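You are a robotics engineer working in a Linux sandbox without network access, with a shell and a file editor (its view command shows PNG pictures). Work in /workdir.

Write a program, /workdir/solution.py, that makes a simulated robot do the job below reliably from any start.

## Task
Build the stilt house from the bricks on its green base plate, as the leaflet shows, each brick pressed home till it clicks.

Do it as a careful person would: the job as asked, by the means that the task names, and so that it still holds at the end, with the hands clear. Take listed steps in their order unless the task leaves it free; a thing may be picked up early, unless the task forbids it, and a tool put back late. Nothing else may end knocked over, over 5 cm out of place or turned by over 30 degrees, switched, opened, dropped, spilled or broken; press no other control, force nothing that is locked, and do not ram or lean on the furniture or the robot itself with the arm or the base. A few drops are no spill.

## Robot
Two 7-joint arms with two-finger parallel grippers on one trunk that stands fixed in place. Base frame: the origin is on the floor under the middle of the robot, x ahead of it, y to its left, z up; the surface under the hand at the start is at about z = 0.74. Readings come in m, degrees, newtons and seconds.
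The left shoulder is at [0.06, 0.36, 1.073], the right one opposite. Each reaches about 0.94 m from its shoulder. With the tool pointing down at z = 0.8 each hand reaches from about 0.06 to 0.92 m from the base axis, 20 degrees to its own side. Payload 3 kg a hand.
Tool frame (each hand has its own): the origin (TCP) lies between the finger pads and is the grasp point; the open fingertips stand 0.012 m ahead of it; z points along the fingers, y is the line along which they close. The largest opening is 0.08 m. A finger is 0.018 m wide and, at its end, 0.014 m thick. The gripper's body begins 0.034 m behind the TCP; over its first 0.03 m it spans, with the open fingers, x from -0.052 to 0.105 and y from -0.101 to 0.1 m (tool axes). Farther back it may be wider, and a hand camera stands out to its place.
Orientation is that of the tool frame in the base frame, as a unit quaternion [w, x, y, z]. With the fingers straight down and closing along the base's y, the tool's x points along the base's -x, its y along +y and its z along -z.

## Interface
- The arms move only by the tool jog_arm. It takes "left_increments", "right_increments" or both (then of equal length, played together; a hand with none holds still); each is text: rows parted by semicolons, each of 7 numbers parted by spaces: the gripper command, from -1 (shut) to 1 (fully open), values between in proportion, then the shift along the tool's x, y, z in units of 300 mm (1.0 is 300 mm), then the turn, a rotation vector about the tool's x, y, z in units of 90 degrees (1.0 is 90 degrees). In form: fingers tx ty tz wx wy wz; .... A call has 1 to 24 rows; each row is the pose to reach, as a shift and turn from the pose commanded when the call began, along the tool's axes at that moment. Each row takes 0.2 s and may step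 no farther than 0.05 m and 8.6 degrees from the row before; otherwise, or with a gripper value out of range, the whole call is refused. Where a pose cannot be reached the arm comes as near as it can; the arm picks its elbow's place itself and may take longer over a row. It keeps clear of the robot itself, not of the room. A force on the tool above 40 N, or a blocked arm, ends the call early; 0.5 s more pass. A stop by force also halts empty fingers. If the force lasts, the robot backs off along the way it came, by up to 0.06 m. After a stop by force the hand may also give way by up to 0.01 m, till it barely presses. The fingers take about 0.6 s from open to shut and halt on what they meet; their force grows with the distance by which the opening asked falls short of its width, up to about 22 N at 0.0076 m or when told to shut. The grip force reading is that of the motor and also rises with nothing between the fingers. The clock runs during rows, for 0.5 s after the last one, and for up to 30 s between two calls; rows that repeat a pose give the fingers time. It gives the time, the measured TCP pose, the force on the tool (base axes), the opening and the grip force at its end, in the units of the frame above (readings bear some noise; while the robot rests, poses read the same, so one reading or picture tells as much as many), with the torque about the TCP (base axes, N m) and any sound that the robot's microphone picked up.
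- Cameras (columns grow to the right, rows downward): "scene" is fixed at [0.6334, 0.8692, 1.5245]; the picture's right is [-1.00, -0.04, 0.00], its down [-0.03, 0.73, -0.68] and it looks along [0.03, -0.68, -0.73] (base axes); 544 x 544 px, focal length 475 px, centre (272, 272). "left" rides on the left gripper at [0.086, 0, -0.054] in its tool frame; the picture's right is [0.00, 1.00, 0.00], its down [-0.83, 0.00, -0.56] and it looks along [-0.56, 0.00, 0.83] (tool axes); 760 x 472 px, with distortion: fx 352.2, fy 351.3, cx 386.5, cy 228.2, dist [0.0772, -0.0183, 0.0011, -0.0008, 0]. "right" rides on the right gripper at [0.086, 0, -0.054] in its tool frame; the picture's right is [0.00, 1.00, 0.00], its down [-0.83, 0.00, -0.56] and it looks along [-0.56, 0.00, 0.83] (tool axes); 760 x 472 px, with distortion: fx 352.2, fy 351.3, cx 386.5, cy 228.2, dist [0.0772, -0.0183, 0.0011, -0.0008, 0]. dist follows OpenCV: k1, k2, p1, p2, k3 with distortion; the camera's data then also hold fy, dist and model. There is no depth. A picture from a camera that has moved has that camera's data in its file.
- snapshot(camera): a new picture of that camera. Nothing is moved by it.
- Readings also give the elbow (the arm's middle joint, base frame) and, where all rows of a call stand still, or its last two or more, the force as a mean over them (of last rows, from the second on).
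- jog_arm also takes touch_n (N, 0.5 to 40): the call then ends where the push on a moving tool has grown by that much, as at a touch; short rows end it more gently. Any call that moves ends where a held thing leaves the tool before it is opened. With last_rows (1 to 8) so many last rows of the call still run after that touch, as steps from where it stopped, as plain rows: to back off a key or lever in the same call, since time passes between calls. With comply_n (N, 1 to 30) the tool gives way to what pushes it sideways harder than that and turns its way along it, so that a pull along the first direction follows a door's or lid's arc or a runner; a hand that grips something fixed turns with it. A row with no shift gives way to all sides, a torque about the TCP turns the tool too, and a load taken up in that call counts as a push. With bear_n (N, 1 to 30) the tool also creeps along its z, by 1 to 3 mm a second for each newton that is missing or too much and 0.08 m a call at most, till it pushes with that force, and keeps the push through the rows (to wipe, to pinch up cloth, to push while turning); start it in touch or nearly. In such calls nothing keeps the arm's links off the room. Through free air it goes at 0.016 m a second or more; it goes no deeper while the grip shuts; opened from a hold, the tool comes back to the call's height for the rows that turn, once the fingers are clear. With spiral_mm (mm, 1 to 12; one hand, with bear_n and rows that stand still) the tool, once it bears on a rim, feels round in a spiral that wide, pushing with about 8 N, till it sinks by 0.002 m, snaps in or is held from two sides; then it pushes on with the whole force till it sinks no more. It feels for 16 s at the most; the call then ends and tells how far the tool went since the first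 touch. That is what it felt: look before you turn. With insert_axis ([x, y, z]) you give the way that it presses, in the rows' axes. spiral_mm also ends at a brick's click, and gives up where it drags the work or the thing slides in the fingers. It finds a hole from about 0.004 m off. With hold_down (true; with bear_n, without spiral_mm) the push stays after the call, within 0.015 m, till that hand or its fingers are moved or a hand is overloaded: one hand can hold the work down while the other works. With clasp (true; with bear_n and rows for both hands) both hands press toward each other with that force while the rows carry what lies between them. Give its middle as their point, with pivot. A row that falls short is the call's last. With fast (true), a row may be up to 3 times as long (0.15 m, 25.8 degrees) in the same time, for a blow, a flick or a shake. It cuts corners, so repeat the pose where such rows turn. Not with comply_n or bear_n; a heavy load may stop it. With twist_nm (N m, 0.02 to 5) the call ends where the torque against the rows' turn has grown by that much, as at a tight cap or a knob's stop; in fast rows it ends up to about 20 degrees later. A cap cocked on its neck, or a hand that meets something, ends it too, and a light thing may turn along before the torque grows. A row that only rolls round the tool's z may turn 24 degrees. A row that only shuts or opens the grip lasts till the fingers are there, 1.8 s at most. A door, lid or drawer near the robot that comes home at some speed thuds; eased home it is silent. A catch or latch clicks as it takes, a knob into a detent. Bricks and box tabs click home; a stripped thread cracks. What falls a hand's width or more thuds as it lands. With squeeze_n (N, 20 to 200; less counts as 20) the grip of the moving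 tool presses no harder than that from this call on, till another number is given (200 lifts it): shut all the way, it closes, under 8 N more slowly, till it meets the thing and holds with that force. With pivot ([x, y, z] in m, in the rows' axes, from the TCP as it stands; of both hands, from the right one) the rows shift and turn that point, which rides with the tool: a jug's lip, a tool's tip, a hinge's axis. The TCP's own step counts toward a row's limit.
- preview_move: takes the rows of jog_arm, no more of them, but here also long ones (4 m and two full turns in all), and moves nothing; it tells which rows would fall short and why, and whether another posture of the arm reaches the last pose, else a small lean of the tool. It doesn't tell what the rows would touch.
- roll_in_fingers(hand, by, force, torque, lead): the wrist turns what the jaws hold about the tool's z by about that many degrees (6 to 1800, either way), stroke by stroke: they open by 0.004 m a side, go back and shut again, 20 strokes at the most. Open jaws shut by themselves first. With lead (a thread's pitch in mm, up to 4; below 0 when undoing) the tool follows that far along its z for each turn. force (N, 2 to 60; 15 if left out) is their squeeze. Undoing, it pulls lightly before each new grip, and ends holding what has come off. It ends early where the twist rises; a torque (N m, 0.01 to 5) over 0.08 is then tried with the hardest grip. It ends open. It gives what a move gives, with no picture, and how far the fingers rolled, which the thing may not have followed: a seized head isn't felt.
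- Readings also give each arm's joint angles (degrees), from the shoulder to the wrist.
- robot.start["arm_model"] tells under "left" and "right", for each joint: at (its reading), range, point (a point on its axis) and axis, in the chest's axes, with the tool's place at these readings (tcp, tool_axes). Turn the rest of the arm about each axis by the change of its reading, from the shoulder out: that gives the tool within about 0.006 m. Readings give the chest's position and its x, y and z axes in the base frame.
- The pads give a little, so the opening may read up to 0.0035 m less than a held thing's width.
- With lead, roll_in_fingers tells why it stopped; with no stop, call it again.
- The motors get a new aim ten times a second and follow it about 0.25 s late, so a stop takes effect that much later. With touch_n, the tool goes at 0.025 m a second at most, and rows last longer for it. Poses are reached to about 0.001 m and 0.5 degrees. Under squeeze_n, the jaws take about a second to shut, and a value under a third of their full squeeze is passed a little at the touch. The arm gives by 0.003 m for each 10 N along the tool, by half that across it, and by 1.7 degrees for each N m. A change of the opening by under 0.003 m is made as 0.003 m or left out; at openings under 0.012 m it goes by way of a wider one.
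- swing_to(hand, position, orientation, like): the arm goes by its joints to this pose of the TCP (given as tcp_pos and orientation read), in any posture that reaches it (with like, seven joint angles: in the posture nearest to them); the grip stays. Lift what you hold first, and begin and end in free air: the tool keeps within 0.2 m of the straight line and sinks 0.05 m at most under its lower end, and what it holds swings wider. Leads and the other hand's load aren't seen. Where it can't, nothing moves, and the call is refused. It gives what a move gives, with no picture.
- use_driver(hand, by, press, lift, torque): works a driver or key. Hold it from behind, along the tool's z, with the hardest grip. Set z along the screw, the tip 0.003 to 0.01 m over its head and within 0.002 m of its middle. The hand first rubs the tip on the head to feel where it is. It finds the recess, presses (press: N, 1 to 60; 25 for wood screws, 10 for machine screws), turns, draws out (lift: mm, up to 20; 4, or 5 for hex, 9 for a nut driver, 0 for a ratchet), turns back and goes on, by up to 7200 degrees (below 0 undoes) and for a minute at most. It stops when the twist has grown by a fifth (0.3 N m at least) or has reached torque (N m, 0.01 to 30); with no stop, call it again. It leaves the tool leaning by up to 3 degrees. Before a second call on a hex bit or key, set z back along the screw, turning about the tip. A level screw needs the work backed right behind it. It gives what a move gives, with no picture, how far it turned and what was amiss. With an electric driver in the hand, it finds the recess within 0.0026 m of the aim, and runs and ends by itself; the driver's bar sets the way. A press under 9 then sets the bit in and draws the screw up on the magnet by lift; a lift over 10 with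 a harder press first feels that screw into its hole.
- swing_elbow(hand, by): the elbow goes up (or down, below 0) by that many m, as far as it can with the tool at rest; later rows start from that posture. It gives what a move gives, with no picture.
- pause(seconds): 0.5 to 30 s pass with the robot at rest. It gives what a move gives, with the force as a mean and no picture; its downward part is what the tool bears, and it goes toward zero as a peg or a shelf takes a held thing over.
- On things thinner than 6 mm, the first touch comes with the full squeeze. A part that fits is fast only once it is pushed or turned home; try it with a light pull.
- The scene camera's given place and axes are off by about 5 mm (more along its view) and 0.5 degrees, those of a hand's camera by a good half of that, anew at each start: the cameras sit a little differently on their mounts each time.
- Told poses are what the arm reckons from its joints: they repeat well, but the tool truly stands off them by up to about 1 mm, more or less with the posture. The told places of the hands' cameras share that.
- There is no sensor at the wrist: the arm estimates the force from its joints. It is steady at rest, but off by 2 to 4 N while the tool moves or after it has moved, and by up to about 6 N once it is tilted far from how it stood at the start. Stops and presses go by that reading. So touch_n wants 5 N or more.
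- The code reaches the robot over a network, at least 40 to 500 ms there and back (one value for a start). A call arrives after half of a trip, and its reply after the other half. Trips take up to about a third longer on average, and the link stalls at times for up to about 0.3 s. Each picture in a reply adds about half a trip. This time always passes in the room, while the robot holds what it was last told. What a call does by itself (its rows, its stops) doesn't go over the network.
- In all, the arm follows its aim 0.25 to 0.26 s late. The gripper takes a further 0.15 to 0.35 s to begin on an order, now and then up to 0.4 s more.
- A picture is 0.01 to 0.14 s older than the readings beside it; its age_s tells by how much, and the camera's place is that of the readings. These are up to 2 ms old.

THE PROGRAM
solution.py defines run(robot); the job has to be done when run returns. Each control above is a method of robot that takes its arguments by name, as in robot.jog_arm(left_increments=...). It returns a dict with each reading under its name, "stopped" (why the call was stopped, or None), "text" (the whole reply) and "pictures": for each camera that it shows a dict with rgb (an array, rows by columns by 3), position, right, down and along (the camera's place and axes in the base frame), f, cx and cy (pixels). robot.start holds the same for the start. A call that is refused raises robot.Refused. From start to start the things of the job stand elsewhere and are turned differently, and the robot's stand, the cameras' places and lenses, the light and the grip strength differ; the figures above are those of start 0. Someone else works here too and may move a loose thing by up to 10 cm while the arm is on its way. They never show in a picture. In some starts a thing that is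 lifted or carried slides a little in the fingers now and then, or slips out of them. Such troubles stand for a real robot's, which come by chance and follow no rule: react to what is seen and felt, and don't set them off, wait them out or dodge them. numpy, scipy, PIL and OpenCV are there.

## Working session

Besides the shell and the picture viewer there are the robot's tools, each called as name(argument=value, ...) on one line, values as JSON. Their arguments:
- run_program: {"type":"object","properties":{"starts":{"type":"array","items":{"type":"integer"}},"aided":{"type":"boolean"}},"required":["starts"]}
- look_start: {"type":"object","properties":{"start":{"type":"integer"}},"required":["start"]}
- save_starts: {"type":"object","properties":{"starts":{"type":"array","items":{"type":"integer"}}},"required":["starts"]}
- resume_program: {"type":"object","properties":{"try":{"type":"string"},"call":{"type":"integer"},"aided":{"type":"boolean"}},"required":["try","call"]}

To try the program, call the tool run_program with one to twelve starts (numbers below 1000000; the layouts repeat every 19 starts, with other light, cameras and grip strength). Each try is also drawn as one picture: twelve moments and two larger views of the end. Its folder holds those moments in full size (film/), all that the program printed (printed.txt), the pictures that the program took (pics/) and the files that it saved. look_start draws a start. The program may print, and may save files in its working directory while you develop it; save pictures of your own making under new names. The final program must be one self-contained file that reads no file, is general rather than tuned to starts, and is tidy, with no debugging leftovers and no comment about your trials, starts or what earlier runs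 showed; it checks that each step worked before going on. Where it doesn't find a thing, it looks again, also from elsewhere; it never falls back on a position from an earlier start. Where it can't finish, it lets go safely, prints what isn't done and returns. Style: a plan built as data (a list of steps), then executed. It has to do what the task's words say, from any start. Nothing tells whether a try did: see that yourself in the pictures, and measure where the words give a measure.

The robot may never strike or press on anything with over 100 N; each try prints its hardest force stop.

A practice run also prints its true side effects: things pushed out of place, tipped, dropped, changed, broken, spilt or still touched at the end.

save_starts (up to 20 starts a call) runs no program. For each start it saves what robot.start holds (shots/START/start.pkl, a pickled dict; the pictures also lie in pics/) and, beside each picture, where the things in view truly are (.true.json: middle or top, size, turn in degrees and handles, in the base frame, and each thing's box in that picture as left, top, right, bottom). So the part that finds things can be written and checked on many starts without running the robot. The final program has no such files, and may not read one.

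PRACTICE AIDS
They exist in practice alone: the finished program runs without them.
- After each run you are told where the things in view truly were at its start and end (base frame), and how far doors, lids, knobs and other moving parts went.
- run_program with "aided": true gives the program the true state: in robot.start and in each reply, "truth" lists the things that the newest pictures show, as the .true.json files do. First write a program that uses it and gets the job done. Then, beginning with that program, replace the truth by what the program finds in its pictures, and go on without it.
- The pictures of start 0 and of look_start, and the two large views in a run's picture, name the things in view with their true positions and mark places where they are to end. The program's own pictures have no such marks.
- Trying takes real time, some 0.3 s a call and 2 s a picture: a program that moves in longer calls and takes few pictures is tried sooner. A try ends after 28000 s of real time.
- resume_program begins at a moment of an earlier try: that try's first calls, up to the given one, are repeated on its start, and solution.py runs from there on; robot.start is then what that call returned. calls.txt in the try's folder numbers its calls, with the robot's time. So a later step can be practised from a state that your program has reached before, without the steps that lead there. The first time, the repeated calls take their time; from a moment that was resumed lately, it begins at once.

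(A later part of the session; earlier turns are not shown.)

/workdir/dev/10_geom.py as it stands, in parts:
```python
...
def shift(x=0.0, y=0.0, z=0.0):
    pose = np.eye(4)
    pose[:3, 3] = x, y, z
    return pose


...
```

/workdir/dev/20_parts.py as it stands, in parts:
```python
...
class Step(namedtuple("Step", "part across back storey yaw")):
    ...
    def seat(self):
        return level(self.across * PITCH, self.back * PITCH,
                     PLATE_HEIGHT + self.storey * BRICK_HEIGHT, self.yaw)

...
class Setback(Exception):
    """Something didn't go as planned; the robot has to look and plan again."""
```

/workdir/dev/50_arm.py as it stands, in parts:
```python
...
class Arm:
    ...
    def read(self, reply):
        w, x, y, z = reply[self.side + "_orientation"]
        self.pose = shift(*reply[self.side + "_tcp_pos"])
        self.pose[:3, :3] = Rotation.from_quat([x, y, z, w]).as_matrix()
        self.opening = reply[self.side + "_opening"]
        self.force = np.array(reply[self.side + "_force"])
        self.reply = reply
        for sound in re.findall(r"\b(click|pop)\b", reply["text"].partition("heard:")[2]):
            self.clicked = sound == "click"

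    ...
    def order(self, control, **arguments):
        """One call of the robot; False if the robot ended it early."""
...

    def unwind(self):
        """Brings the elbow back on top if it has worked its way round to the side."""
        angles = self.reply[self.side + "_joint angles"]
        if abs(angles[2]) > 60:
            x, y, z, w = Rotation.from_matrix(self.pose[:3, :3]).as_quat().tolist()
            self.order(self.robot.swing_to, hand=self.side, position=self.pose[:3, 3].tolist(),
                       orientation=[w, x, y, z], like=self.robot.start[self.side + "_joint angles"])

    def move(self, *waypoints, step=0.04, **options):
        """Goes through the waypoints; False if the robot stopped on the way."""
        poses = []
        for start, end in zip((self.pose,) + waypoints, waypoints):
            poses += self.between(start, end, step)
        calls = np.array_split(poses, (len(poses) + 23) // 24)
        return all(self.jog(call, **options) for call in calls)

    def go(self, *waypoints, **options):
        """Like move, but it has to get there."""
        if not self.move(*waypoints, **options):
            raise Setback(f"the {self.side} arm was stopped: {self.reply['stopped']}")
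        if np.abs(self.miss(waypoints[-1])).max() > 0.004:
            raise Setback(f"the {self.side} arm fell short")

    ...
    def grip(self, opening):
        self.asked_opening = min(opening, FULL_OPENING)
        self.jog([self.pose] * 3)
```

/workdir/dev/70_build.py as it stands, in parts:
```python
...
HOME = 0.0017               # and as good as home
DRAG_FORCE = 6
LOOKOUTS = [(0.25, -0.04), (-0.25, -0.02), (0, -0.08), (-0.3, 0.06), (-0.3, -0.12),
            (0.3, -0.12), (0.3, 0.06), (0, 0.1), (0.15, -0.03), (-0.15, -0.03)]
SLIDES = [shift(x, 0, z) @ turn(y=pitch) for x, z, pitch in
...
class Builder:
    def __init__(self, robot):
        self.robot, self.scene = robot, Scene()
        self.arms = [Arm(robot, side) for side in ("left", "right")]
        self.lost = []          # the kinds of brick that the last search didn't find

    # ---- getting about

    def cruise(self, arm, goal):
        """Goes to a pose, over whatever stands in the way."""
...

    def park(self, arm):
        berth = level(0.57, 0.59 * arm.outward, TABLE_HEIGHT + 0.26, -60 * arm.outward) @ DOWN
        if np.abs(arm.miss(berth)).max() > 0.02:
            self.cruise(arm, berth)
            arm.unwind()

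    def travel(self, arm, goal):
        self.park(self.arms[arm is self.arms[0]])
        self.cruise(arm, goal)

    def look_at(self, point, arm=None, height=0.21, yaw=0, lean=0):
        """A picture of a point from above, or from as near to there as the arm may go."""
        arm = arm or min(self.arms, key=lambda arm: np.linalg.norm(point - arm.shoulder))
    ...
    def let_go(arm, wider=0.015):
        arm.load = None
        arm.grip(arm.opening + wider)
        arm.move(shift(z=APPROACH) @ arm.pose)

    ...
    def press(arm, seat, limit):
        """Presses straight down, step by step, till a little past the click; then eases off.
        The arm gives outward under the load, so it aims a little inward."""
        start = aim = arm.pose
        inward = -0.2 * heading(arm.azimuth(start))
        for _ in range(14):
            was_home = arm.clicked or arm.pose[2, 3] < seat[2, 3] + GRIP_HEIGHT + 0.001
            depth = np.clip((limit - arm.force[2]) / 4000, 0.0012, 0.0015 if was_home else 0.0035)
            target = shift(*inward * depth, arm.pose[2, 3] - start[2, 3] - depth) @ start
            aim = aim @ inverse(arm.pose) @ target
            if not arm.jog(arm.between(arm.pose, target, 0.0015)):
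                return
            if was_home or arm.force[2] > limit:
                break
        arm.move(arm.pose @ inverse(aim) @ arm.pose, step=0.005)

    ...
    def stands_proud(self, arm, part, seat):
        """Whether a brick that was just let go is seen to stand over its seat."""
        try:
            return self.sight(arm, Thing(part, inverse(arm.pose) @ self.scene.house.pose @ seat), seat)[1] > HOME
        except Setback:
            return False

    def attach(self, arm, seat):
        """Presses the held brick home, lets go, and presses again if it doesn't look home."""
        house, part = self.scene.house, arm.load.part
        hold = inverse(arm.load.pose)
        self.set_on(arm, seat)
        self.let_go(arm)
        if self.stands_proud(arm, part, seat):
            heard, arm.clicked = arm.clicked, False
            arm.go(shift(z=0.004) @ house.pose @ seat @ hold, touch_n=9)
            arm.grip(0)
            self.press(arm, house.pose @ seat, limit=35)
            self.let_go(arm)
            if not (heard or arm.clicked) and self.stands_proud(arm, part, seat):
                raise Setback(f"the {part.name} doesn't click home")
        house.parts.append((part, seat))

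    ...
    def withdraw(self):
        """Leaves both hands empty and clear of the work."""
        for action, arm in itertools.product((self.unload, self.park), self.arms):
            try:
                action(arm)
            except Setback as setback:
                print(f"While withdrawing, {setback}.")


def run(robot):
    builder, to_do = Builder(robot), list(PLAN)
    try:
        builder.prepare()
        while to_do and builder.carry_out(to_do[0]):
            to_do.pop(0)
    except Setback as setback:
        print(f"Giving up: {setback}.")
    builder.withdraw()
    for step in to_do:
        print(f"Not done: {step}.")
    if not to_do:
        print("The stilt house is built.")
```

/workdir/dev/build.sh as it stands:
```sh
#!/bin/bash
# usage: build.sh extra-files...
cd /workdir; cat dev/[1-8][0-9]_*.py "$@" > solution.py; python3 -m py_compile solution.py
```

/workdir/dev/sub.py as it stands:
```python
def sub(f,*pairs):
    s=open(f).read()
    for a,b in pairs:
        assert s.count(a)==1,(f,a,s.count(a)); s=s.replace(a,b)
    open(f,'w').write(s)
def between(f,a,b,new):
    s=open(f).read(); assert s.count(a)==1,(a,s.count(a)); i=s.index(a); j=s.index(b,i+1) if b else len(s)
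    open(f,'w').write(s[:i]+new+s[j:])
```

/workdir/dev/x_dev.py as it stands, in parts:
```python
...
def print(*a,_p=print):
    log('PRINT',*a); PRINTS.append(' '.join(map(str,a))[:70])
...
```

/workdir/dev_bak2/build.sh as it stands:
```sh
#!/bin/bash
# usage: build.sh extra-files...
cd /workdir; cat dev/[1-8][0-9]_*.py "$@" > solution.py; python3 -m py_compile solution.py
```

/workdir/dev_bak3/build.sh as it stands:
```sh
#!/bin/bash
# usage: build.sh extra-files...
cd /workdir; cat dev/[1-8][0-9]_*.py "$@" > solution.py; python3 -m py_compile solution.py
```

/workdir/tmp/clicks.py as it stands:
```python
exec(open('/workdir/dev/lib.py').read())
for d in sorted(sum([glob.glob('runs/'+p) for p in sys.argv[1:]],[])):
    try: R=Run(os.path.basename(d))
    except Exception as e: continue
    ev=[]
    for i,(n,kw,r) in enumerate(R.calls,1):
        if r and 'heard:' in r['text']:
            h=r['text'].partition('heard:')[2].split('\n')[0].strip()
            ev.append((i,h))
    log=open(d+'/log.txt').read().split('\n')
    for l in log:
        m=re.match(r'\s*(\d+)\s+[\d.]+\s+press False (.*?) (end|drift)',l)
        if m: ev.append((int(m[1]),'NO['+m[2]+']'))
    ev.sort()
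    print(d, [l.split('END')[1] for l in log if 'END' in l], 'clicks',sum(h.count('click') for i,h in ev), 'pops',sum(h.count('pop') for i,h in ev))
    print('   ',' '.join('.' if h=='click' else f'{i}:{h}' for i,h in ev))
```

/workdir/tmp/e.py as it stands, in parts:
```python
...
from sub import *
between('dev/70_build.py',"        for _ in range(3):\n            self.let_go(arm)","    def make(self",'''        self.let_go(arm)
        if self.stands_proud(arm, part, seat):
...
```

```bash
cd /workdir && python3 - <<'E'
exec(open('dev/sub.py').read())
sub('dev/50_arm.py',('''    def unwind(self):
        """Brings the elbow back on top if it has worked its way round to the side."""
        angles = self.reply[self.side + "_joint angles"]
        if abs(angles[2]) > 60:
            x, y, z, w = Rotation.from_matrix(self.pose[:3, :3]).as_quat().tolist()
            self.order(self.robot.swing_to, hand=self.side, position=self.pose[:3, 3].tolist(),
                       orientation=[w, x, y, z], like=self.robot.start[self.side + "_joint angles"])
''','''    def take_posture(self, angles):
        """Brings the joints as near to these angles as they go with the hand where it is."""
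        x, y, z, w = Rotation.from_matrix(self.pose[:3, :3]).as_quat().tolist()
        self.order(self.robot.swing_to, hand=self.side, position=self.pose[:3, 3].tolist(),
                   orientation=[w, x, y, z], like=angles)
'''),('''        self.force = np.array(reply[self.side + "_force"])
''','''        self.force = np.array(reply[self.side + "_force"])
        self.twist = abs(reply[self.side + "_joint angles"][2])     # of the upper arm
'''))
sub('dev/70_build.py',('''            self.cruise(arm, berth)
            arm.unwind()

    def travel(self, arm, goal):
        self.park(self.arms[arm is self.arms[0]])
''','''            self.cruise(arm, berth)
        if arm.twist > 35:
            arm.take_posture(PARKED_POSTURE)

    def travel(self, arm, goal):
        self.park(self.arms[arm is self.arms[0]])
        if arm.twist > 70:
            self.park(arm)
'''),('''    def park(self, arm):
''','''    def park(self, arm):
        """Takes an arm out of the way, and its elbow back on top if it has strayed to the side."""
'''),('''DRAG_FORCE = 6
''','''DRAG_FORCE = 6
PARKED_POSTURE = [-24, 6, 0, 121, 0, 52, -84]
'''),('''            was_home = arm.clicked or arm.pose[2, 3] < seat[2, 3] + GRIP_HEIGHT + 0.001
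            depth = np.clip((limit - arm.force[2]) / 4000, 0.0012, 0.0015 if was_home else 0.0035)
''','''            had_clicked, height = arm.clicked, arm.pose[2, 3] - seat[2, 3] - GRIP_HEIGHT
            longest = 0.0015 if had_clicked or height < 0.001 else 0.0035
            depth = np.clip((limit - arm.force[2]) / 4000, 0.0012, longest)
'''),('''            if was_home or arm.force[2] > limit:
''','''            if had_clicked or arm.force[2] > limit or height < -0.003:
'''),('for _ in range(14):','for _ in range(18):'),
('''        """Presses the held brick home, lets go, and presses again if it doesn't look home."""
''','''        """Presses the held brick home and lets go.  Takes a new grip and presses again if it
        wasn't heard to click, or doesn't look home."""
'''),
('''        if self.stands_proud(arm, part, seat):
            heard, arm.clicked = arm.clicked, False
            arm.go(shift(z=0.004) @ house.pose @ seat @ hold, touch_n=9)
            arm.grip(0)
            self.press(arm, house.pose @ seat, limit=35)
            self.let_go(arm)
            if not (heard or arm.clicked) and self.stands_proud(arm, part, seat):
                raise Setback(f"the {part.name} doesn't click home")
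''','''        if self.stands_proud(arm, part, seat) or not arm.clicked:
            heard, arm.clicked = arm.clicked, False
            if arm.move(shift(z=0.004) @ house.pose @ seat @ hold, touch_n=9):
                arm.grip(0)
                self.press(arm, shift(z=0.004) @ house.pose @ seat, limit=35)
            self.let_go(arm)
            if not (heard or arm.clicked):
                if self.stands_proud(arm, part, seat):
                    raise Setback(f"the {part.name} doesn't click home")
                self.unheard.append(part)
'''),
('''        self.lost = []          # the kinds of brick that the last search didn't find
''','''        self.lost = []          # the kinds of brick that the last search didn't find
        self.unheard = []       # and those that look home but weren't heard to click
'''),
('''itertools.product((self.unload, self.park), self.arms):''','''itertools.product((self.unload, self.park) * 2, self.arms):'''),
('''    if not to_do:
''','''    for part in builder.unheard:
        print(f"Not sure: a {part.name} looks home, but wasn't heard to click.")
    if not to_do:
'''))
E
grep -c . tmp/o1; grep -n "FAIL\|LAST" tmp/o1 | cut -c1-250 | head -20; tail -3 tmp/o1 | cut -c1-250; cat tmp/t9.py
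```

```text
1
1:19 6s/2 (4, 0) | 20 6s/2 (5, 3) | 21 8s/2 (4, 4) | 22 16s/3 (5, 4) | 23 11s/3 (7, 0) | 24 12s/3 (5, 0) | 25 9s/3 (4, 3) | 26 11s/4 (2, 0) | 27 31s/6 (7, 1) | 28 14s/5 (3, 2) | 29 11s/5 (4, 7) | 30 9s/2 (5, 0) | 31 3s/2 (1, 4) | 32 27s/6 (4, 1) | 33
19 6s/2 (4, 0) | 20 6s/2 (5, 3) | 21 8s/2 (4, 4) | 22 16s/3 (5, 4) | 23 11s/3 (7, 0) | 24 12s/3 (5, 0) | 25 9s/3 (4, 3) | 26 11s/4 (2, 0) | 27 31s/6 (7, 1) | 28 14s/5 (3, 2) | 29 11s/5 (4, 7) | 30 9s/2 (5, 0) | 31 3s/2 (1, 4) | 32 27s/6 (4, 1) | 33 1
exec(open('/workdir/dev/lib.py').read())
def world(n):
    s=pickle.load(open(f'shots/{n}/start.pkl','rb'))
    T=[]
    for c in ('scene','left','right'):
        for t in json.load(open(f'shots/{n}/pics/000_{c}.true.json'))['things']:
            if t['name'] in KIND and not any(t['centre']==u['centre'] for u in T): T.append(t)
    class Rb: start=s
    arms=[Arm(Rb,x) for x in ('left','right')]
    S=Scene(); S.house=Thing(PLATE,true_pose(T[0])); S.ground=S.house.pose[2,3]
    S.loose=[Thing(KIND[t['name']],levelled(true_pose(t),S.ground)) for t in T[1:]]
    for p in S.missing(): S.loose.append(Thing(p,S.house.pose@(level(.18,-.133,0,0) if p is RIDGE else level(.157,.004,0,0))))
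    assert not S.missing()
    S.frame=S.house.pose; S.set_area_round_kit(); return S,arms
if __name__=='__main__':
  for n in map(int,sys.argv[1:]):
    S,arms=world(n%19); t0=time.time(); out=[]; worst=0; rng=np.random.default_rng(n); when=rng.integers(0,9) if n>18 else -1
    for i,step in enumerate(PLAN):
        if i==when:
            while True:
                b=(S.loose+[S.house]*3)[rng.integers(len(S.loose)+3)]; p=shift(*rng.uniform(.03,.1)*heading(rng.uniform(0,360)))@b.pose@turn(z=rng.uniform(-20,20))
                if Terrain(S,.004,b).headroom(apply(p,b.part.bulk))>0 and S.overhang(b.part,p)<.025: b.pose=p; break
            out.append('<'+b.part.colour[:2]+'>')
        for k in range(12):
            t1=time.time()
            m=Planner(S,arms,step,[]).next_move()
            if m is None: out.append('LAST'); m=Planner(S,arms,step,[],True).next_move()
            if m is None: break
            worst=max(worst,time.time()-t1)
            m.arm.pose=m.goal@m.hold
            if m.action=='attach':
                out.append(m.arm.side[0].upper()); S.loose.remove(m.thing); S.house.parts.append((step.part,step.seat)); break
            out.append(f"[{m.action[0]}{m.arm.side[0]} {m.thing.part.colour[:2]}{gap(m.thing.pose,m.goal)*100:.0f}]"); k=3 if m.action=='drag' else .7
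            m.thing.pose=m.goal@level(*rng.normal(0,.001*k,2),0,rng.normal(0,k*1.5))
        if len(S.house.parts)<i+2: out.append('FAIL'); montage([plan_view(S)],f'tmp/fail{n}.png',1); break
    o=''.join(out)
    print(n,f'{time.time()-t0:.0f}s/{worst:.0f}',o if 'FAIL' in o or 'LAST' in o or os.environ.get('V') else (o.count('[r'),o.count('[d')),end='\n' if os.environ.get('V') else ' | ',flush=True)
```

```bash
cd /workdir && tr '|' '\n' < tmp/o1 | grep "FAIL\|LAST" | cut -c1-250; tr '|' '\n' < tmp/o1 | wc -l; dev/build.sh dev/x_dev.py; python3 -c "import solution"
```

```text
 104 6s/2 LL[rr br24]L[rr br25]LLL<gr>LL[rl re5]L[dr re7]LLLLLLLASTFAIL 
 129 11s/2 LL[rr br22]L[rr br24]L<re>L[rr or3]LLL[rr re1]L[rr re9]LLLLLLLASTFAIL 
 152 8s/2 LL[rr br22]L[rr br24]LLL<gr>LL[rr re2]L[rr re6]LLLLLLLASTFAIL 
 154 7s/3 [dl gr6]RR<re>L[rl br19]LR[rl wh10]LASTFAIL 
 178 6s/2 LL[rr br25]L[rr br22]LL<re>LLLL[rl re1]LLLLLLLASTFAIL 
172
```

run_program(starts=[57,58,59,61,62,64,65,66,69,70])

```text
start 57: the program ran to its end; ended at 957 s after 551 calls; force stops 0; side effects: none; picture: runs/020_start57/film.png
truly, at the start (base frame, m): green base plate middle [0.747, 0.201, 0.762], turned -82.0 degrees; brown round brick middle [0.729, -0.148, 0.768], turned 95.0 degrees; brown round brick middle [0.715, 0.557, 0.768], turned -85.0 degrees; brown round brick middle [0.647, 0.543, 0.768], turned -84.0 degrees; brown round brick middle [0.785, -0.094, 0.768], turned -81.0 degrees; orange two-by-six brick middle [0.797, 0.403, 0.768], turned 99.0 degrees; orange two-by-six brick middle [0.717, -0.048, 0.768], turned -84.0 degrees; yellow two-by-six brick middle [0.779, 0.528, 0.768], turned -82.0 degrees; yellow two-by-six brick middle [0.659, -0.122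, 0.768], turned 98.0 degrees; red two-by-two sloped brick middle [0.783, -0.028, 0.768], turned 93.0 degrees; red two-by-two sloped brick middle [0.704, 0.045, 0.768], turned -83.0 degrees; white two-by-six brick middle [0.722, 0.455, 0.768], turned -82.0 degrees; white two-by-six brick middle [0.594, 0.427, 0.768], turned -84.0 degrees; red two-by-three sloped brick middle [0.653, 0.474, 0.768], turned -82.0 degrees; red two-by-three sloped brick middle [0.665, 0.389, 0.768], turned 100.0 degrees; red two-by-three sloped brick middle [0.58, 0.528, 0.768], turned -80.0 degrees
truly, at the end (base frame, m): green base plate middle [0.75, 0.198, 0.762], turned -82.0 degrees; brown round brick middle [0.723, 0.161, 0.775], turned 98.0 degrees; brown round brick middle [0.714, 0.225, 0.775], turned -82.0 degrees; orange two-by-six brick middle [0.718, 0.193, 0.794], turned -82.0 degrees; yellow two-by-six brick middle [0.745, 0.229, 0.813], turned -172.0 degrees; yellow two-by-six brick middle [0.754, 0.166, 0.813], turned -172.0 degrees; red two-by-two sloped brick middle [0.754, 0.166, 0.832], turned -82.0 degrees; red two-by-two sloped brick middle [0.745, 0.229, 0.832], turned 98.0 degrees; white two-by-six brick middle [0.781, 0.202, 0.832], turned -82.0 degrees; white two-by-six brick middle [0.718, 0.193, 0.832], turned -82.0 degrees; red two-by-three sloped brick middle [0.785, 0.178, 0.852], turned -82.0 degrees; red two-by-three sloped brick middle [0.778, 0.226, 0.852], turned 98.0 degrees; red two-by-three sloped brick middle [0.715, 0.217, 0.852], turned 98.0 degrees; red two-by-three sloped brick middle [0.721, 0.169, 0.852], turned -82.0 degrees; brown two-by-six brick middle [0.75, 0.197, 0.871], turned -172.0 degrees; yellow t-shirt middle [0.843, 0.785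, 0.778], its own corners (two of the hem, then the upper outer ends) [[0.857, 0.707, 0.747], [0.84, 0.777, 0.747], [0.935, 0.845, 0.747], [0.774, 0.721, 0.747]], the middle of its top edge [0.856, 0.87, 0.751], 21% lying open
 551  957.3 END cpu 113 built 17 2 ['The stilt house is built.']

start 58: the program ran to its end; ended at 975 s after 641 calls; force stops 0; side effects: none; picture: runs/020_start58/film.png
truly, at the start (base frame, m): green base plate middle [0.757, -0.073, 0.748], turned -102.0 degrees; brown round brick middle [0.618, -0.393, 0.755], turned 74.0 degrees; brown round brick middle [0.853, 0.272, 0.755], turned -106.0 degrees; brown round brick middle [0.784, 0.283, 0.755], turned -104.0 degrees; brown round brick middle [0.689, -0.362, 0.755], turned -102.0 degrees; orange two-by-six brick middle [0.875, 0.099, 0.755], turned 78.0 degrees; orange two-by-six brick middle [0.642, -0.295, 0.755], turned -105.0 degrees; yellow two-by-six brick middle [0.903, 0.222, 0.755], turned -102.0 degrees; yellow two-by-six brick middle [0.562, -0.344, 0.755], turned 78.0 degrees; red two-by-two sloped brick middle [0.71, -0.299, 0.755], turned 72.0 degrees; red two-by-two sloped brick middle [0.663, -0.204, 0.755], turned -104.0 degrees; white two-by-six brick middle [0.823, 0.174, 0.755], turned -102.0 degrees; white two-by-six brick middle [0.694, 0.192, 0.755], turned -104.0 degrees; red two-by-three sloped brick middle [0.765, 0.216, 0.755], turned -102.0 degrees; red two-by-three sloped brick middle [0.747, 0.132, 0.755], turned 79.0 degrees; red two-by-three sloped brick middle [0.716, 0.292, 0.755], turned -100.0 degrees
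truly, at the end (base frame, m): green base plate middle [0.706, -0.012, 0.748], turned -103.0 degrees; brown round brick middle [0.682, 0.026, 0.761], turned 77.0 degrees; brown round brick middle [0.667, -0.036, 0.761], turned -103.0 degrees; brown round brick middle [0.744, 0.011, 0.761], turned -103.0 degrees; brown round brick middle [0.729, -0.051, 0.761], turned -104.0 degrees; orange two-by-six brick middle [0.675, -0.005, 0.78], turned 77.0 degrees; orange two-by-six brick middle [0.737, -0.02, 0.78], turned -103.0 degrees; yellow two-by-six brick middle [0.698, -0.044, 0.799], turned 167.0 degrees; yellow two-by-six brick middle [0.713, 0.019, 0.799], turned 167.0 degrees; red two-by-two sloped brick middle [0.713, 0.019, 0.819], turned 77.0 degrees; red two-by-two sloped brick middle [0.698, -0.044, 0.819], turned -104.0 degrees; white two-by-six brick middle [0.675, -0.005, 0.819], turned -103.0 degrees; white two-by-six brick middle [0.737, -0.02, 0.819], turned -103.0 degrees; red two-by-three sloped brick middle [0.68, 0.018, 0.838], turned 77.0 degrees; red two-by-three sloped brick middle [0.742, 0.003, 0.838], turned 77.0 degrees; red two-by-three sloped brick middle [0.669, -0.028, 0.838], turned -103.0 degrees
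 641  975.3 END cpu 112 built 17 2 ['The stilt house is built.']

start 59: the program ran to its end; ended at 1035 s after 632 calls; force stops 0; side effects: none; picture: runs/020_start59/film.png
truly, at the start (base frame, m): green base plate middle [0.778, -0.035, 0.766], turned -102.0 degrees; brown round brick middle [0.642, -0.357, 0.773], turned 75.0 degrees; brown round brick middle [0.869, 0.311, 0.773], turned -105.0 degrees; brown round brick middle [0.801, 0.321, 0.773], turned -103.0 degrees; brown round brick middle [0.713, -0.325, 0.773], turned -101.0 degrees; orange two-by-six brick middle [0.894, 0.138, 0.773], turned 79.0 degrees; orange two-by-six brick middle [0.665, -0.259, 0.773], turned -104.0 degrees; yellow two-by-six brick middle [0.92, 0.261, 0.773], turned -102.0 degrees; yellow two-by-six brick middle [0.586, -0.309, 0.773], turned 78.0 degrees; red two-by-two sloped brick middle [0.734, -0.262, 0.773], turned 73.0 degrees; red two-by-two sloped brick middle [0.685, -0.167, 0.773], turned -103.0 degrees; white two-by-six brick middle [0.841, 0.212, 0.773], turned -101.0 degrees; white two-by-six brick middle [0.711, 0.229, 0.773], turned -104.0 degrees; red two-by-three sloped brick middle [0.782, 0.254, 0.773], turned -101.0 degrees; red two-by-three sloped brick middle [0.765, 0.17, 0.773], turned 80.0 degrees; red two-by-three sloped brick middle [0.732, 0.329, 0.773], turned -100.0 degrees
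truly, at the end (base frame, m): green base plate middle [0.739, -0.052, 0.766], turned -91.0 degrees; brown round brick middle [0.771, -0.084, 0.779], turned 89.0 degrees; brown round brick middle [0.707, -0.084, 0.779], turned -91.0 degrees; brown round brick middle [0.708, -0.02, 0.779], turned -91.0 degrees; brown round brick middle [0.772, -0.02, 0.779], turned -91.0 degrees; orange two-by-six brick middle [0.707, -0.051, 0.798], turned 89.0 degrees; orange two-by-six brick middle [0.771, -0.052, 0.798], turned -91.0 degrees; yellow two-by-six brick middle [0.739, -0.084, 0.817], turned 179.0 degrees; yellow two-by-six brick middle [0.74, -0.02, 0.817], turned 179.0 degrees; red two-by-two sloped brick middle [0.74, -0.02, 0.837], turned 89.0 degrees; red two-by-two sloped brick middle [0.739, -0.084, 0.837], turned -91.0 degrees; white two-by-six brick middle [0.707, -0.052, 0.837], turned -91.0 degrees; white two-by-six brick middle [0.771, -0.052, 0.837], turned -91.0 degrees; red two-by-three sloped brick middle [0.707, -0.076, 0.856], turned -91.0 degrees; red two-by-three sloped brick middle [0.772, -0.028, 0.856], turned 89.0 degrees; red two-by-three sloped brick middle [0.708, -0.028, 0.856], turned 89.0 degrees
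 632 1034.5 END cpu 146 built 17 2 ['The stilt house is built.']

start 61: the program ran to its end; ended at 1153 s after 575 calls; force stops 0; side effects: none; picture: runs/020_start61/film.png
truly, at the start (base frame, m): green base plate middle [0.76, 0.122, 0.763], turned -89.0 degrees; brown round brick middle [0.697, -0.221, 0.77], turned 87.0 degrees; brown round brick middle [0.773, 0.48, 0.77], turned -92.0 degrees; brown round brick middle [0.705, 0.475, 0.77], turned -91.0 degrees; brown round brick middle [0.759, -0.175, 0.77], turned -89.0 degrees; orange two-by-six brick middle [0.835, 0.317, 0.77], turned 91.0 degrees; orange two-by-six brick middle [0.698, -0.12, 0.77], turned -92.0 degrees; yellow two-by-six brick middle [0.834, 0.443, 0.77], turned -89.0 degrees; yellow two-by-six brick middle [0.632, -0.187, 0.77], turned 91.0 degrees; red two-by-two sloped brick middle [0.766, -0.109, 0.77], turned 86.0 degrees; red two-by-two sloped brick middle [0.698, -0.027, 0.77], turned -91.0 degrees; white two-by-six brick middle [0.768, 0.378, 0.77], turned -89.0 degrees; white two-by-six brick middle [0.637, 0.366, 0.77], turned -91.0 degrees; red two-by-three sloped brick middle [0.701, 0.406, 0.77], turned -89.0 degrees; red two-by-three sloped brick middle [0.703, 0.32, 0.77], turned 92.0 degrees; red two-by-three sloped brick middle [0.636, 0.468, 0.77], turned -87.0 degrees
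truly, at the end (base frame, m): green base plate middle [0.761, 0.121, 0.763], turned -89.0 degrees; brown round brick middle [0.729, 0.088, 0.776], turned 91.0 degrees; brown round brick middle [0.792, 0.154, 0.776], turned -89.0 degrees; brown round brick middle [0.728, 0.152, 0.776], turned -89.0 degrees; orange two-by-six brick middle [0.792, 0.122, 0.796], turned 91.0 degrees; orange two-by-six brick middle [0.729, 0.12, 0.795], turned -89.0 degrees; yellow two-by-six brick middle [0.76, 0.153, 0.815], turned -179.0 degrees; yellow two-by-six brick middle [0.761, 0.089, 0.815], turned -179.0 degrees; red two-by-two sloped brick middle [0.761, 0.089, 0.834], turned -89.0 degrees; red two-by-two sloped brick middle [0.76, 0.153, 0.834], turned 91.0 degrees; white two-by-six brick middle [0.792, 0.122, 0.834], turned -89.0 degrees; white two-by-six brick middle [0.729, 0.12, 0.834], turned -89.0 degrees; red two-by-three sloped brick middle [0.793, 0.098, 0.853], turned -89.0 degrees; red two-by-three sloped brick middle [0.792, 0.146, 0.853], turned 91.0 degrees; red two-by-three sloped brick middle [0.728, 0.144, 0.853], turned 91.0 degrees; red two-by-three sloped brick middle [0.729, 0.096, 0.853], turned -89.0 degrees
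 575 1152.7 END cpu 100 built 17 2 ['The stilt house is built.']

start 62: the program ran to its end; ended at 1003 s after 556 calls; force stops 0; side effects: none; picture: runs/020_start62/film.png
truly, at the start (base frame, m): green base plate middle [0.735, 0.185, 0.76], turned -83.0 degrees; brown round brick middle [0.709, -0.164, 0.766], turned 93.0 degrees; brown round brick middle [0.711, 0.542, 0.766], turned -86.0 degrees; brown round brick middle [0.643, 0.53, 0.766], turned -85.0 degrees; brown round brick middle [0.765, -0.111, 0.766], turned -83.0 degrees; orange two-by-six brick middle [0.789, 0.386, 0.766], turned 97.0 degrees; orange two-by-six brick middle [0.699, -0.063, 0.766], turned -86.0 degrees; yellow two-by-six brick middle [0.775, 0.511, 0.766], turned -83.0 degrees; yellow two-by-six brick middle [0.64, -0.136, 0.766], turned 97.0 degrees; red two-by-two sloped brick middle [0.765, -0.045, 0.766], turned 92.0 degrees; red two-by-two sloped brick middle [0.688, 0.03, 0.766], turned -85.0 degrees; white two-by-six brick middle [0.716, 0.439, 0.766], turned -83.0 degrees; white two-by-six brick middle [0.587, 0.414, 0.766], turned -85.0 degrees; red two-by-three sloped brick middle [0.647, 0.46, 0.766], turned -83.0 degrees; red two-by-three sloped brick middle [0.657, 0.375, 0.766], turned 98.0 degrees; red two-by-three sloped brick middle [0.575, 0.515, 0.766], turned -81.0 degrees
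truly, at the end (base frame, m): green base plate middle [0.745, 0.168, 0.76], turned -82.0 degrees; brown round brick middle [0.718, 0.132, 0.772], turned 98.0 degrees; brown round brick middle [0.709, 0.195, 0.772], turned -83.0 degrees; orange two-by-six brick middle [0.714, 0.164, 0.792], turned -82.0 degrees; yellow two-by-six brick middle [0.741, 0.2, 0.811], turned -172.0 degrees; yellow two-by-six brick middle [0.75, 0.136, 0.811], turned -172.0 degrees; red two-by-two sloped brick middle [0.75, 0.136, 0.83], turned -82.0 degrees; red two-by-two sloped brick middle [0.741, 0.2, 0.83], turned 98.0 degrees; white two-by-six brick middle [0.777, 0.172, 0.83], turned -82.0 degrees; white two-by-six brick middle [0.714, 0.164, 0.83], turned -82.0 degrees; red two-by-three sloped brick middle [0.78, 0.148, 0.849], turned -82.0 degrees; red two-by-three sloped brick middle [0.774, 0.196, 0.849], turned 98.0 degrees; red two-by-three sloped brick middle [0.71, 0.187, 0.849], turned 98.0 degrees; red two-by-three sloped brick middle [0.717, 0.14, 0.849], turned -82.0 degrees; brown two-by-six brick middle [0.745, 0.168, 0.868], turned -172.0 degrees; yellow t-shirt middle [0.845, 0.766, 0.775], its own corners (two of the hem, then the upper outer ends) [[0.857, 0.688, 0.745], [0.842, 0.759, 0.745], [0.938, 0.824, 0.744], [0.774, 0.704, 0.744]], the middle of its top edge [0.859, 0.852, 0.748], 21% lying open
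 556 1002.9 END cpu 100 built 17 2 ['The stilt house is built.']

start 64: the program ran to its end; ended at 777 s after 524 calls; force stops 0; side effects: none; picture: runs/020_start64/film.png
truly, at the start (base frame, m): green base plate middle [0.721, 0.285, 0.747], turned -76.0 degrees; brown round brick middle [0.737, -0.064, 0.754], turned 100.0 degrees; brown round brick middle [0.654, 0.637, 0.754], turned -80.0 degrees; brown round brick middle [0.588, 0.616, 0.754], turned -78.0 degrees; brown round brick middle [0.787, -0.005, 0.754], turned -76.0 degrees; orange two-by-six brick middle [0.751, 0.492, 0.754], turned 104.0 degrees; orange two-by-six brick middle [0.715, 0.035, 0.754], turned -79.0 degrees; yellow two-by-six brick middle [0.721, 0.614, 0.754], turned -76.0 degrees; yellow two-by-six brick middle [0.666, -0.045, 0.754], turned 104.0 degrees; red two-by-two sloped brick middle [0.779, 0.061, 0.754], turned 99.0 degrees; red two-by-two sloped brick middle [0.694, 0.126, 0.754], turned -78.0 degrees; white two-by-six brick middle [0.671, 0.536, 0.754], turned -76.0 degrees; white two-by-six brick middle [0.547, 0.495, 0.754], turned -78.0 degrees; red two-by-three sloped brick middle [0.6, 0.548, 0.754], turned -76.0 degrees; red two-by-three sloped brick middle [0.621, 0.465, 0.754], turned 105.0 degrees; red two-by-three sloped brick middle [0.523, 0.594, 0.754], turned -74.0 degrees
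truly, at the end (base frame, m): green base plate middle [0.725, 0.283, 0.747], turned -76.0 degrees; brown round brick middle [0.702, 0.244, 0.76], turned 104.0 degrees; brown round brick middle [0.764, 0.259, 0.76], turned -76.0 degrees; brown round brick middle [0.686, 0.306, 0.76], turned -76.0 degrees; orange two-by-six brick middle [0.756, 0.29, 0.779], turned 104.0 degrees; orange two-by-six brick middle [0.694, 0.275, 0.78], turned -76.0 degrees; yellow two-by-six brick middle [0.717, 0.314, 0.799], turned -166.0 degrees; yellow two-by-six brick middle [0.733, 0.252, 0.799], turned -166.0 degrees; red two-by-two sloped brick middle [0.733, 0.251, 0.818], turned -76.0 degrees; red two-by-two sloped brick middle [0.717, 0.314, 0.818], turned 104.0 degrees; white two-by-six brick middle [0.756, 0.29, 0.818], turned -76.0 degrees; white two-by-six brick middle [0.694, 0.275, 0.818], turned -76.0 degrees; red two-by-three sloped brick middle [0.762, 0.267, 0.837], turned -76.0 degrees; red two-by-three sloped brick middle [0.75, 0.314, 0.837], turned 104.0 degrees; red two-by-three sloped brick middle [0.688, 0.298, 0.837], turned 104.0 degrees; red two-by-three sloped brick middle [0.7, 0.251, 0.837], turned -76.0 degrees
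 524  776.6 END cpu 96 built 17 1 ['The stilt house is built.']

start 65: the program ran to its end; ended at 1162 s after 636 calls; force stops 0; side effects: none; picture: runs/020_start65/film.png
truly, at the start (base frame, m): green base plate middle [0.766, 0.123, 0.765], turned -89.0 degrees; brown round brick middle [0.703, -0.22, 0.771], turned 87.0 degrees; brown round brick middle [0.78, 0.481, 0.771], turned -93.0 degrees; brown round brick middle [0.712, 0.476, 0.771], turned -91.0 degrees; brown round brick middle [0.765, -0.174, 0.771], turned -89.0 degrees; orange two-by-six brick middle [0.842, 0.318, 0.771], turned 91.0 degrees; orange two-by-six brick middle [0.704, -0.119, 0.771], turned -92.0 degrees; yellow two-by-six brick middle [0.841, 0.444, 0.771], turned -89.0 degrees; yellow two-by-six brick middle [0.638, -0.185, 0.771], turned 91.0 degrees; red two-by-two sloped brick middle [0.772, -0.108, 0.771], turned 86.0 degrees; red two-by-two sloped brick middle [0.704, -0.026, 0.771], turned -91.0 degrees; white two-by-six brick middle [0.774, 0.379, 0.771], turned -89.0 degrees; white two-by-six brick middle [0.644, 0.367, 0.771], turned -91.0 degrees; red two-by-three sloped brick middle [0.708, 0.407, 0.771], turned -89.0 degrees; red two-by-three sloped brick middle [0.71, 0.321, 0.771], turned 92.0 degrees; red two-by-three sloped brick middle [0.643, 0.469, 0.771], turned -87.0 degrees
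truly, at the end (base frame, m): green base plate middle [0.765, 0.124, 0.765], turned -89.0 degrees; brown round brick middle [0.734, 0.092, 0.778], turned 91.0 degrees; brown round brick middle [0.798, 0.093, 0.778], turned -89.0 degrees; brown round brick middle [0.796, 0.157, 0.778], turned -89.0 degrees; orange two-by-six brick middle [0.797, 0.125, 0.797], turned 91.0 degrees; orange two-by-six brick middle [0.733, 0.124, 0.797], turned -89.0 degrees; yellow two-by-six brick middle [0.764, 0.156, 0.816], turned -179.0 degrees; yellow two-by-six brick middle [0.766, 0.092, 0.816], turned -179.0 degrees; red two-by-two sloped brick middle [0.766, 0.092, 0.835], turned -89.0 degrees; red two-by-two sloped brick middle [0.764, 0.156, 0.835], turned 91.0 degrees; white two-by-six brick middle [0.797, 0.125, 0.835], turned -89.0 degrees; white two-by-six brick middle [0.733, 0.124, 0.835], turned -89.0 degrees; red two-by-three sloped brick middle [0.797, 0.101, 0.854], turned -89.0 degrees; red two-by-three sloped brick middle [0.797, 0.149, 0.854], turned 91.0 degrees; red two-by-three sloped brick middle [0.733, 0.148, 0.854], turned 91.0 degrees; red two-by-three sloped brick middle [0.733, 0.1, 0.854], turned -89.0 degrees
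 636 1161.7 END cpu 122 built 17 4 ['The stilt house is built.']

start 66: the program ran to its end; ended at 810 s after 541 calls; force stops 0; side effects: none; picture: runs/020_start66/film.png
truly, at the start (base frame, m): green base plate middle [0.751, 0.248, 0.756], turned -79.0 degrees; brown round brick middle [0.749, -0.101, 0.762], turned 97.0 degrees; brown round brick middle [0.703, 0.603, 0.762], turned -83.0 degrees; brown round brick middle [0.636, 0.586, 0.762], turned -81.0 degrees; brown round brick middle [0.802, -0.045, 0.762], turned -79.0 degrees; orange two-by-six brick middle [0.792, 0.453, 0.762], turned 101.0 degrees; orange two-by-six brick middle [0.732, -0.002, 0.762], turned -82.0 degrees; yellow two-by-six brick middle [0.769, 0.576, 0.762], turned -79.0 degrees; yellow two-by-six brick middle [0.678, -0.079, 0.762], turned 101.0 degrees; red two-by-two sloped brick middle [0.797, 0.021, 0.762], turned 96.0 degrees; red two-by-two sloped brick middle [0.716, 0.09, 0.762], turned -81.0 degrees; white two-by-six brick middle [0.715, 0.501, 0.762], turned -79.0 degrees; white two-by-six brick middle [0.588, 0.467, 0.762], turned -81.0 degrees; red two-by-three sloped brick middle [0.644, 0.517, 0.762], turned -79.0 degrees; red two-by-three sloped brick middle [0.661, 0.433, 0.762], turned 102.0 degrees; red two-by-three sloped brick middle [0.569, 0.567, 0.762], turned -77.0 degrees
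truly, at the end (base frame, m): green base plate middle [0.75, 0.254, 0.756], turned -79.0 degrees; brown round brick middle [0.713, 0.28, 0.769], turned 101.0 degrees; brown round brick middle [0.788, 0.229, 0.769], turned -79.0 degrees; brown round brick middle [0.725, 0.217, 0.769], turned -79.0 degrees; orange two-by-six brick middle [0.782, 0.26, 0.788], turned 101.0 degrees; orange two-by-six brick middle [0.719, 0.248, 0.788], turned -79.0 degrees; yellow two-by-six brick middle [0.744, 0.286, 0.807], turned -169.0 degrees; yellow two-by-six brick middle [0.756, 0.223, 0.807], turned -169.0 degrees; red two-by-two sloped brick middle [0.756, 0.223, 0.826], turned -79.0 degrees; red two-by-two sloped brick middle [0.744, 0.286, 0.826], turned 101.0 degrees; white two-by-six brick middle [0.782, 0.26, 0.826], turned -79.0 degrees; white two-by-six brick middle [0.719, 0.248, 0.826], turned -79.0 degrees; red two-by-three sloped brick middle [0.714, 0.272, 0.845], turned 101.0 degrees; red two-by-three sloped brick middle [0.777, 0.284, 0.846], turned 101.0 degrees; red two-by-three sloped brick middle [0.723, 0.225, 0.846], turned -79.0 degrees; red two-by-three sloped brick middle [0.786, 0.237, 0.846], turned -79.0 degrees
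 541  810.1 END cpu 88 built 17 1 ['The stilt house is built.']

start 69: the program ran to its end; ended at 1052 s after 546 calls; force stops 0; side effects: none; picture: runs/020_start69/film.png
truly, at the start (base frame, m): green base plate middle [0.77, -0.014, 0.765], turned -98.0 degrees; brown round brick middle [0.654, -0.344, 0.771], turned 78.0 degrees; brown round brick middle [0.84, 0.337, 0.771], turned -102.0 degrees; brown round brick middle [0.772, 0.342, 0.771], turned -100.0 degrees; brown round brick middle [0.722, -0.308, 0.771], turned -98.0 degrees; orange two-by-six brick middle [0.875, 0.166, 0.771], turned 82.0 degrees; orange two-by-six brick middle [0.67, -0.244, 0.771], turned -101.0 degrees; yellow two-by-six brick middle [0.894, 0.29, 0.771], turned -98.0 degrees; yellow two-by-six brick middle [0.594, -0.299, 0.771], turned 82.0 degrees; red two-by-two sloped brick middle [0.739, -0.244, 0.771], turned 77.0 degrees; red two-by-two sloped brick middle [0.685, -0.152, 0.771], turned -100.0 degrees; white two-by-six brick middle [0.818, 0.236, 0.771], turned -98.0 degrees; white two-by-six brick middle [0.688, 0.246, 0.771], turned -100.0 degrees; red two-by-three sloped brick middle [0.757, 0.275, 0.771], turned -98.0 degrees; red two-by-three sloped brick middle [0.745, 0.19, 0.771], turned 83.0 degrees; red two-by-three sloped brick middle [0.702, 0.347, 0.771], turned -96.0 degrees
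truly, at the end (base frame, m): green base plate middle [0.685, -0.028, 0.765], turned -110.0 degrees; brown round brick middle [0.704, -0.069, 0.778], turned 160.0 degrees; brown round brick middle [0.644, -0.047, 0.778], turned -20.0 degrees; brown round brick middle [0.666, 0.013, 0.778], turned -110.0 degrees; brown round brick middle [0.726, -0.009, 0.778], turned -110.0 degrees; orange two-by-six brick middle [0.876, 0.166, 0.771], turned 82.0 degrees; orange two-by-six brick middle [0.684, 0.104, 0.771], turned 172.0 degrees; yellow two-by-six brick middle [0.894, 0.29, 0.771], turned -98.0 degrees; yellow two-by-six brick middle [0.594, -0.299, 0.771], turned 82.0 degrees; red two-by-two sloped brick middle [0.739, -0.244, 0.771], turned 77.0 degrees; red two-by-two sloped brick middle [0.685, -0.152, 0.771], turned -100.0 degrees; white two-by-six brick middle [0.818, 0.236, 0.771], turned -98.0 degrees; white two-by-six brick middle [0.688, 0.246, 0.771], turned -100.0 degrees; red two-by-three sloped brick middle [0.757, 0.275, 0.771], turned -98.0 degrees; red two-by-three sloped brick middle [0.745, 0.19, 0.771], turned 83.0 degrees; red two-by-three sloped brick middle [0.702, 0.347, 0.771], turned -96.0 degrees
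 546 1052.2 END cpu 213 built 4 27 ['Not done: brown two-by-six brick at (0, 0) in storey 5.']

start 70: the program ran to its end; ended at 850 s after 586 calls; force stops 0; side effects: none; picture: runs/020_start70/film.png
truly, at the start (base frame, m): green base plate middle [0.715, 0.211, 0.759], turned -82.0 degrees; brown round brick middle [0.694, -0.138, 0.765], turned 94.0 degrees; brown round brick middle [0.685, 0.568, 0.765], turned -86.0 degrees; brown round brick middle [0.618, 0.554, 0.765], turned -84.0 degrees; brown round brick middle [0.75, -0.084, 0.765], turned -82.0 degrees; orange two-by-six brick middle [0.766, 0.413, 0.765], turned 98.0 degrees; orange two-by-six brick middle [0.683, -0.037, 0.765], turned -85.0 degrees; yellow two-by-six brick middle [0.75, 0.538, 0.765], turned -82.0 degrees; yellow two-by-six brick middle [0.625, -0.111, 0.765], turned 98.0 degrees; red two-by-two sloped brick middle [0.749, -0.018, 0.765], turned 93.0 degrees; red two-by-two sloped brick middle [0.671, 0.056, 0.765], turned -84.0 degrees; white two-by-six brick middle [0.692, 0.465, 0.765], turned -82.0 degrees; white two-by-six brick middle [0.564, 0.438, 0.765], turned -84.0 degrees; red two-by-three sloped brick middle [0.622, 0.485, 0.765], turned -82.0 degrees; red two-by-three sloped brick middle [0.634, 0.4, 0.765], turned 99.0 degrees; red two-by-three sloped brick middle [0.55, 0.539, 0.765], turned -80.0 degrees
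truly, at the end (base frame, m): green base plate middle [0.717, 0.211, 0.759], turned -83.0 degrees; brown round brick middle [0.689, 0.175, 0.771], turned 97.0 degrees; brown round brick middle [0.681, 0.239, 0.771], turned -83.0 degrees; orange two-by-six brick middle [0.685, 0.207, 0.791], turned -83.0 degrees; yellow two-by-six brick middle [0.713, 0.243, 0.81], turned -173.0 degrees; yellow two-by-six brick middle [0.721, 0.179, 0.81], turned -173.0 degrees; red two-by-two sloped brick middle [0.713, 0.243, 0.829], turned 97.0 degrees; red two-by-two sloped brick middle [0.721, 0.179, 0.829], turned -83.0 degrees; white two-by-six brick middle [0.749, 0.215, 0.829], turned -83.0 degrees; white two-by-six brick middle [0.685, 0.207, 0.829], turned -83.0 degrees; red two-by-three sloped brick middle [0.752, 0.191, 0.848], turned -83.0 degrees; red two-by-three sloped brick middle [0.746, 0.239, 0.848], turned 97.0 degrees; red two-by-three sloped brick middle [0.682, 0.231, 0.848], turned 97.0 degrees; red two-by-three sloped brick middle [0.688, 0.183, 0.848], turned -83.0 degrees; brown two-by-six brick middle [0.717, 0.211, 0.867], turned -173.0 degrees; yellow t-shirt middle [0.816, 0.794, 0.774], its own corners (two of the hem, then the upper outer ends) [[0.829, 0.716, 0.744], [0.812, 0.787, 0.744], [0.908, 0.854, 0.743], [0.745, 0.731, 0.743]], the middle of its top edge [0.829, 0.88, 0.747], 21% lying open
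 586  850.0 END cpu 70 built 17 1 ['The stilt house is built.']
```

```bash
cd /workdir; python3 tmp/clicks.py '020*' | cut -c1-600; python3 dev/story.py 020_start69 | cut -c1-200; for s in 57 58 59 61 62 65; do grep -h "PRINT" runs/020_start$s/log.txt | grep -v "is built"; done
```

```text
runs/020_start57 [' cpu 113 built 17'] clicks 17 pops 0
    . . . . . . . . . . . . . . . . .
runs/020_start58 [' cpu 112 built 17'] clicks 17 pops 0
    . . . . . . . . . 428:NO[13/0.0 16/0.0 23/-0.2 26/-0.2 26/-0.2 27/-0.2 28/-0.2 31/-0.2 33/-0.4 4/-0.4] . . . . . . . .
runs/020_start59 [' cpu 146 built 17'] clicks 17 pops 0
    . . . . . . . . . . . . . . . . .
runs/020_start61 [' cpu 100 built 17'] clicks 17 pops 0
    . . . . . . . . . . . . . . . . .
runs/020_start62 [' cpu 100 built 17'] clicks 17 pops 0
    . . . . . . . . . . . . . . . . .
runs/020_start64 [' cpu 96 built 17'] clicks 17 pops 0
    . . . . . . . . . . . . . . . . .
runs/020_start65 [' cpu 122 built 17'] clicks 17 pops 0
    . . . . . . . . . . . . . . . . .
runs/020_start66 [' cpu 88 built 17'] clicks 17 pops 0
    . . . . . . . . . . . . . . . . .
runs/020_start69 [' cpu 213 built 4'] clicks 4 pops 0
    . . . .
runs/020_start70 [' cpu 70 built 17'] clicks 17 pops 0
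    . . . . . . . . 304:NO[9/0.1 15/-0.1 19/-0.3 24/-0.4 28/-0.5 30/-0.6 32/-0.8 4/-0.8] . . . . . . . . .
33 drag l grb100 (.769,-.013,.759 y-98 l0) -> (.702,-.002,.759 y-98 l0) tilt 15
38 !! the fingertip missed the green base plate.
43 drag l grb100 (.728,-.046,.758 y-98 l0) -> (.691,-.020,.758 y-98 l0) tilt 15
56 attach r brr4 | 65 !! the house is not where it was.
78 new [brr4(.682,.090,.758 y82 l0)]
78 attach r brr4 | 123 !! the house is not where it was.
137 new [brr4(.790,-.105,.758 y82 l0)]
137 attach r brr4 | 164 attach l brr4 | 196 !! the house is not where it was.
210 new [brr4(.655,.094,.758 y81 l0)]
210 attach l brr4 | 228 !! the house is not where it was.
242 new [brr4(.655,.094,.758 y82 l0)]
242 attach l brr4 | 270 attach r orb12 | 290 !! the house is not where it was.
304 new [orb12(.675,-.229,.759 y81 l0)]
304 attach r orb12 | 322 !! the house is not where it was.
336 new [orb12(.662,-.227,.759 y81 l0)]
336 attach r orb12 | 353 !! the house is not where it was.
367 new [orb12(.662,-.227,.759 y81 l0)]
367 attach r orb12 | 383 !! the house is not where it was.
397 new [orb12(.663,-.227,.759 y81 l0)]
397 attach r orb12 | 415 !! the house is not where it was.
429 new [orb12(.663,-.227,.759 y82 l0)]
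429 attach r orb12 | 443 !! the house is not where it was.
457 new [orb12(.663,-.227,.759 y81 l0)]
457 attach r orb12 | 471 !! the house is not where it was.
485 new [orb12(.663,-.227,.759 y81 l0)]
485 attach r orb12 | 503 !! the house is not where it was.
517 new [orb12(.662,-.228,.759 y81 l0)]
517 attach r orb12 | 530 !! the house is not where it was.
544 new [orb12(.683,.103,.758 y171 l0)]
546 END cpu 21 | 
 462  803.9 PRINT Looking again: the red two-by-three sloped brick slipped out of the fingers.
 131  222.5 PRINT Looking again: the right arm fell short.
 133  241.1 PRINT Looking again: something is under the brown round brick.
 444  901.8 PRINT Looking again: the fingers missed the red two-by-three sloped brick.
 158  331.2 PRINT Looking again: the orange two-by-six brick slipped out of the fingers.
  40   98.7 PRINT Looking again: the left arm was stopped: stopped in row 14 (left hand): the held thing left the tool; the commanded pose is now the measured one.
  41   99.7 PRINT Looking again: the brown round brick slipped out of the fingers.
 578 1047.8 PRINT Looking again: the brown two-by-six brick slipped out of the fingers.
```

```bash
cd /workdir && awk '$1>=270 && $1<=323' runs/020_start69/log.txt | cut -c1-230; cat dev/show.py; python3 dev/show.py 020_start69 290 65
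```

```text
 270  519.9   sight brr4 rel [ 0.56 -0.05  0.27  0.05 -0.02  0.21] tool [0.56 0.04] aside 0.61 dH [0.9  0.32 0.  ] dP [-0.06  0.06  0.11  0.11] [0.96, 0.96, 0.96, 0.99]
 270  519.9 MOVE attach right orb12 (0.6716,-0.2447,0.7582 y79.4 l0.1) -> (0.7192,-0.0420,0.7853 y71.6 l0.2) tilt 0 wrist [24, 1] slack [178, 73]
 275  532.0   update 1.8s seen 2 loose 13 missing [] new [] gone []
 280  541.7   sight orb12 rel [-0.82 -0.45 30.45 -0.25 -0.62  0.27] tool [ 0.58 -0.5 ] aside 1.12 dH [ 0.94 -0.06 -0.17] dP [ 0.47 -0.04 -0.15 -0.  ] [0.99, 0.98, 0.99, 0.97]
 290  553.0 SETBACK in sight the house is not where it was
 290  553.0 PRINT Looking again: the house is not where it was.
 295  561.4   update 5.8s seen 4 loose 12 missing ['orb12'] new [] gone []
 304  582.0   update 3.2s seen 6 loose 13 missing [] new ['orb12(0.6756,-0.2298,0.7597 y81.6 l0.1)'] gone []
 304  582.0 MOVE attach right orb12 (0.6756,-0.2298,0.7597 y81.6 l0.1) -> (0.7196,-0.0427,0.7846 y71.5 l0.1) tilt 0 wrist [25, 1] slack [172, 73]
 307  590.2   update 1.8s seen 2 loose 13 missing [] new [] gone []
 312  599.6   sight orb12 rel [ 0.47  0.13 29.7  -0.29 -0.24  0.02] tool [-0.64 -0.03] aside 0.49 dH [ 0.22 -0.21  0.09] dP [ 0.53  0.58  0.26 -0.06] [0.98, 0.98, 0.99, 0.97]
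 322  610.9 SETBACK in sight the house is not where it was
 322  610.9 PRINT Looking again: the house is not where it was.
exec(open('/workdir/dev/lib.py').read())
ims=[]
for a in sys.argv[1:]:
    if '_' in a: R=Run(a); name=a; continue
    im=R.view(int(a)).rgb[...,::-1].copy(); cv2.putText(im,f'{name} {a}',(5,20),0,.6,(0,255,255),2); ims.append(im)
montage(ims)
```

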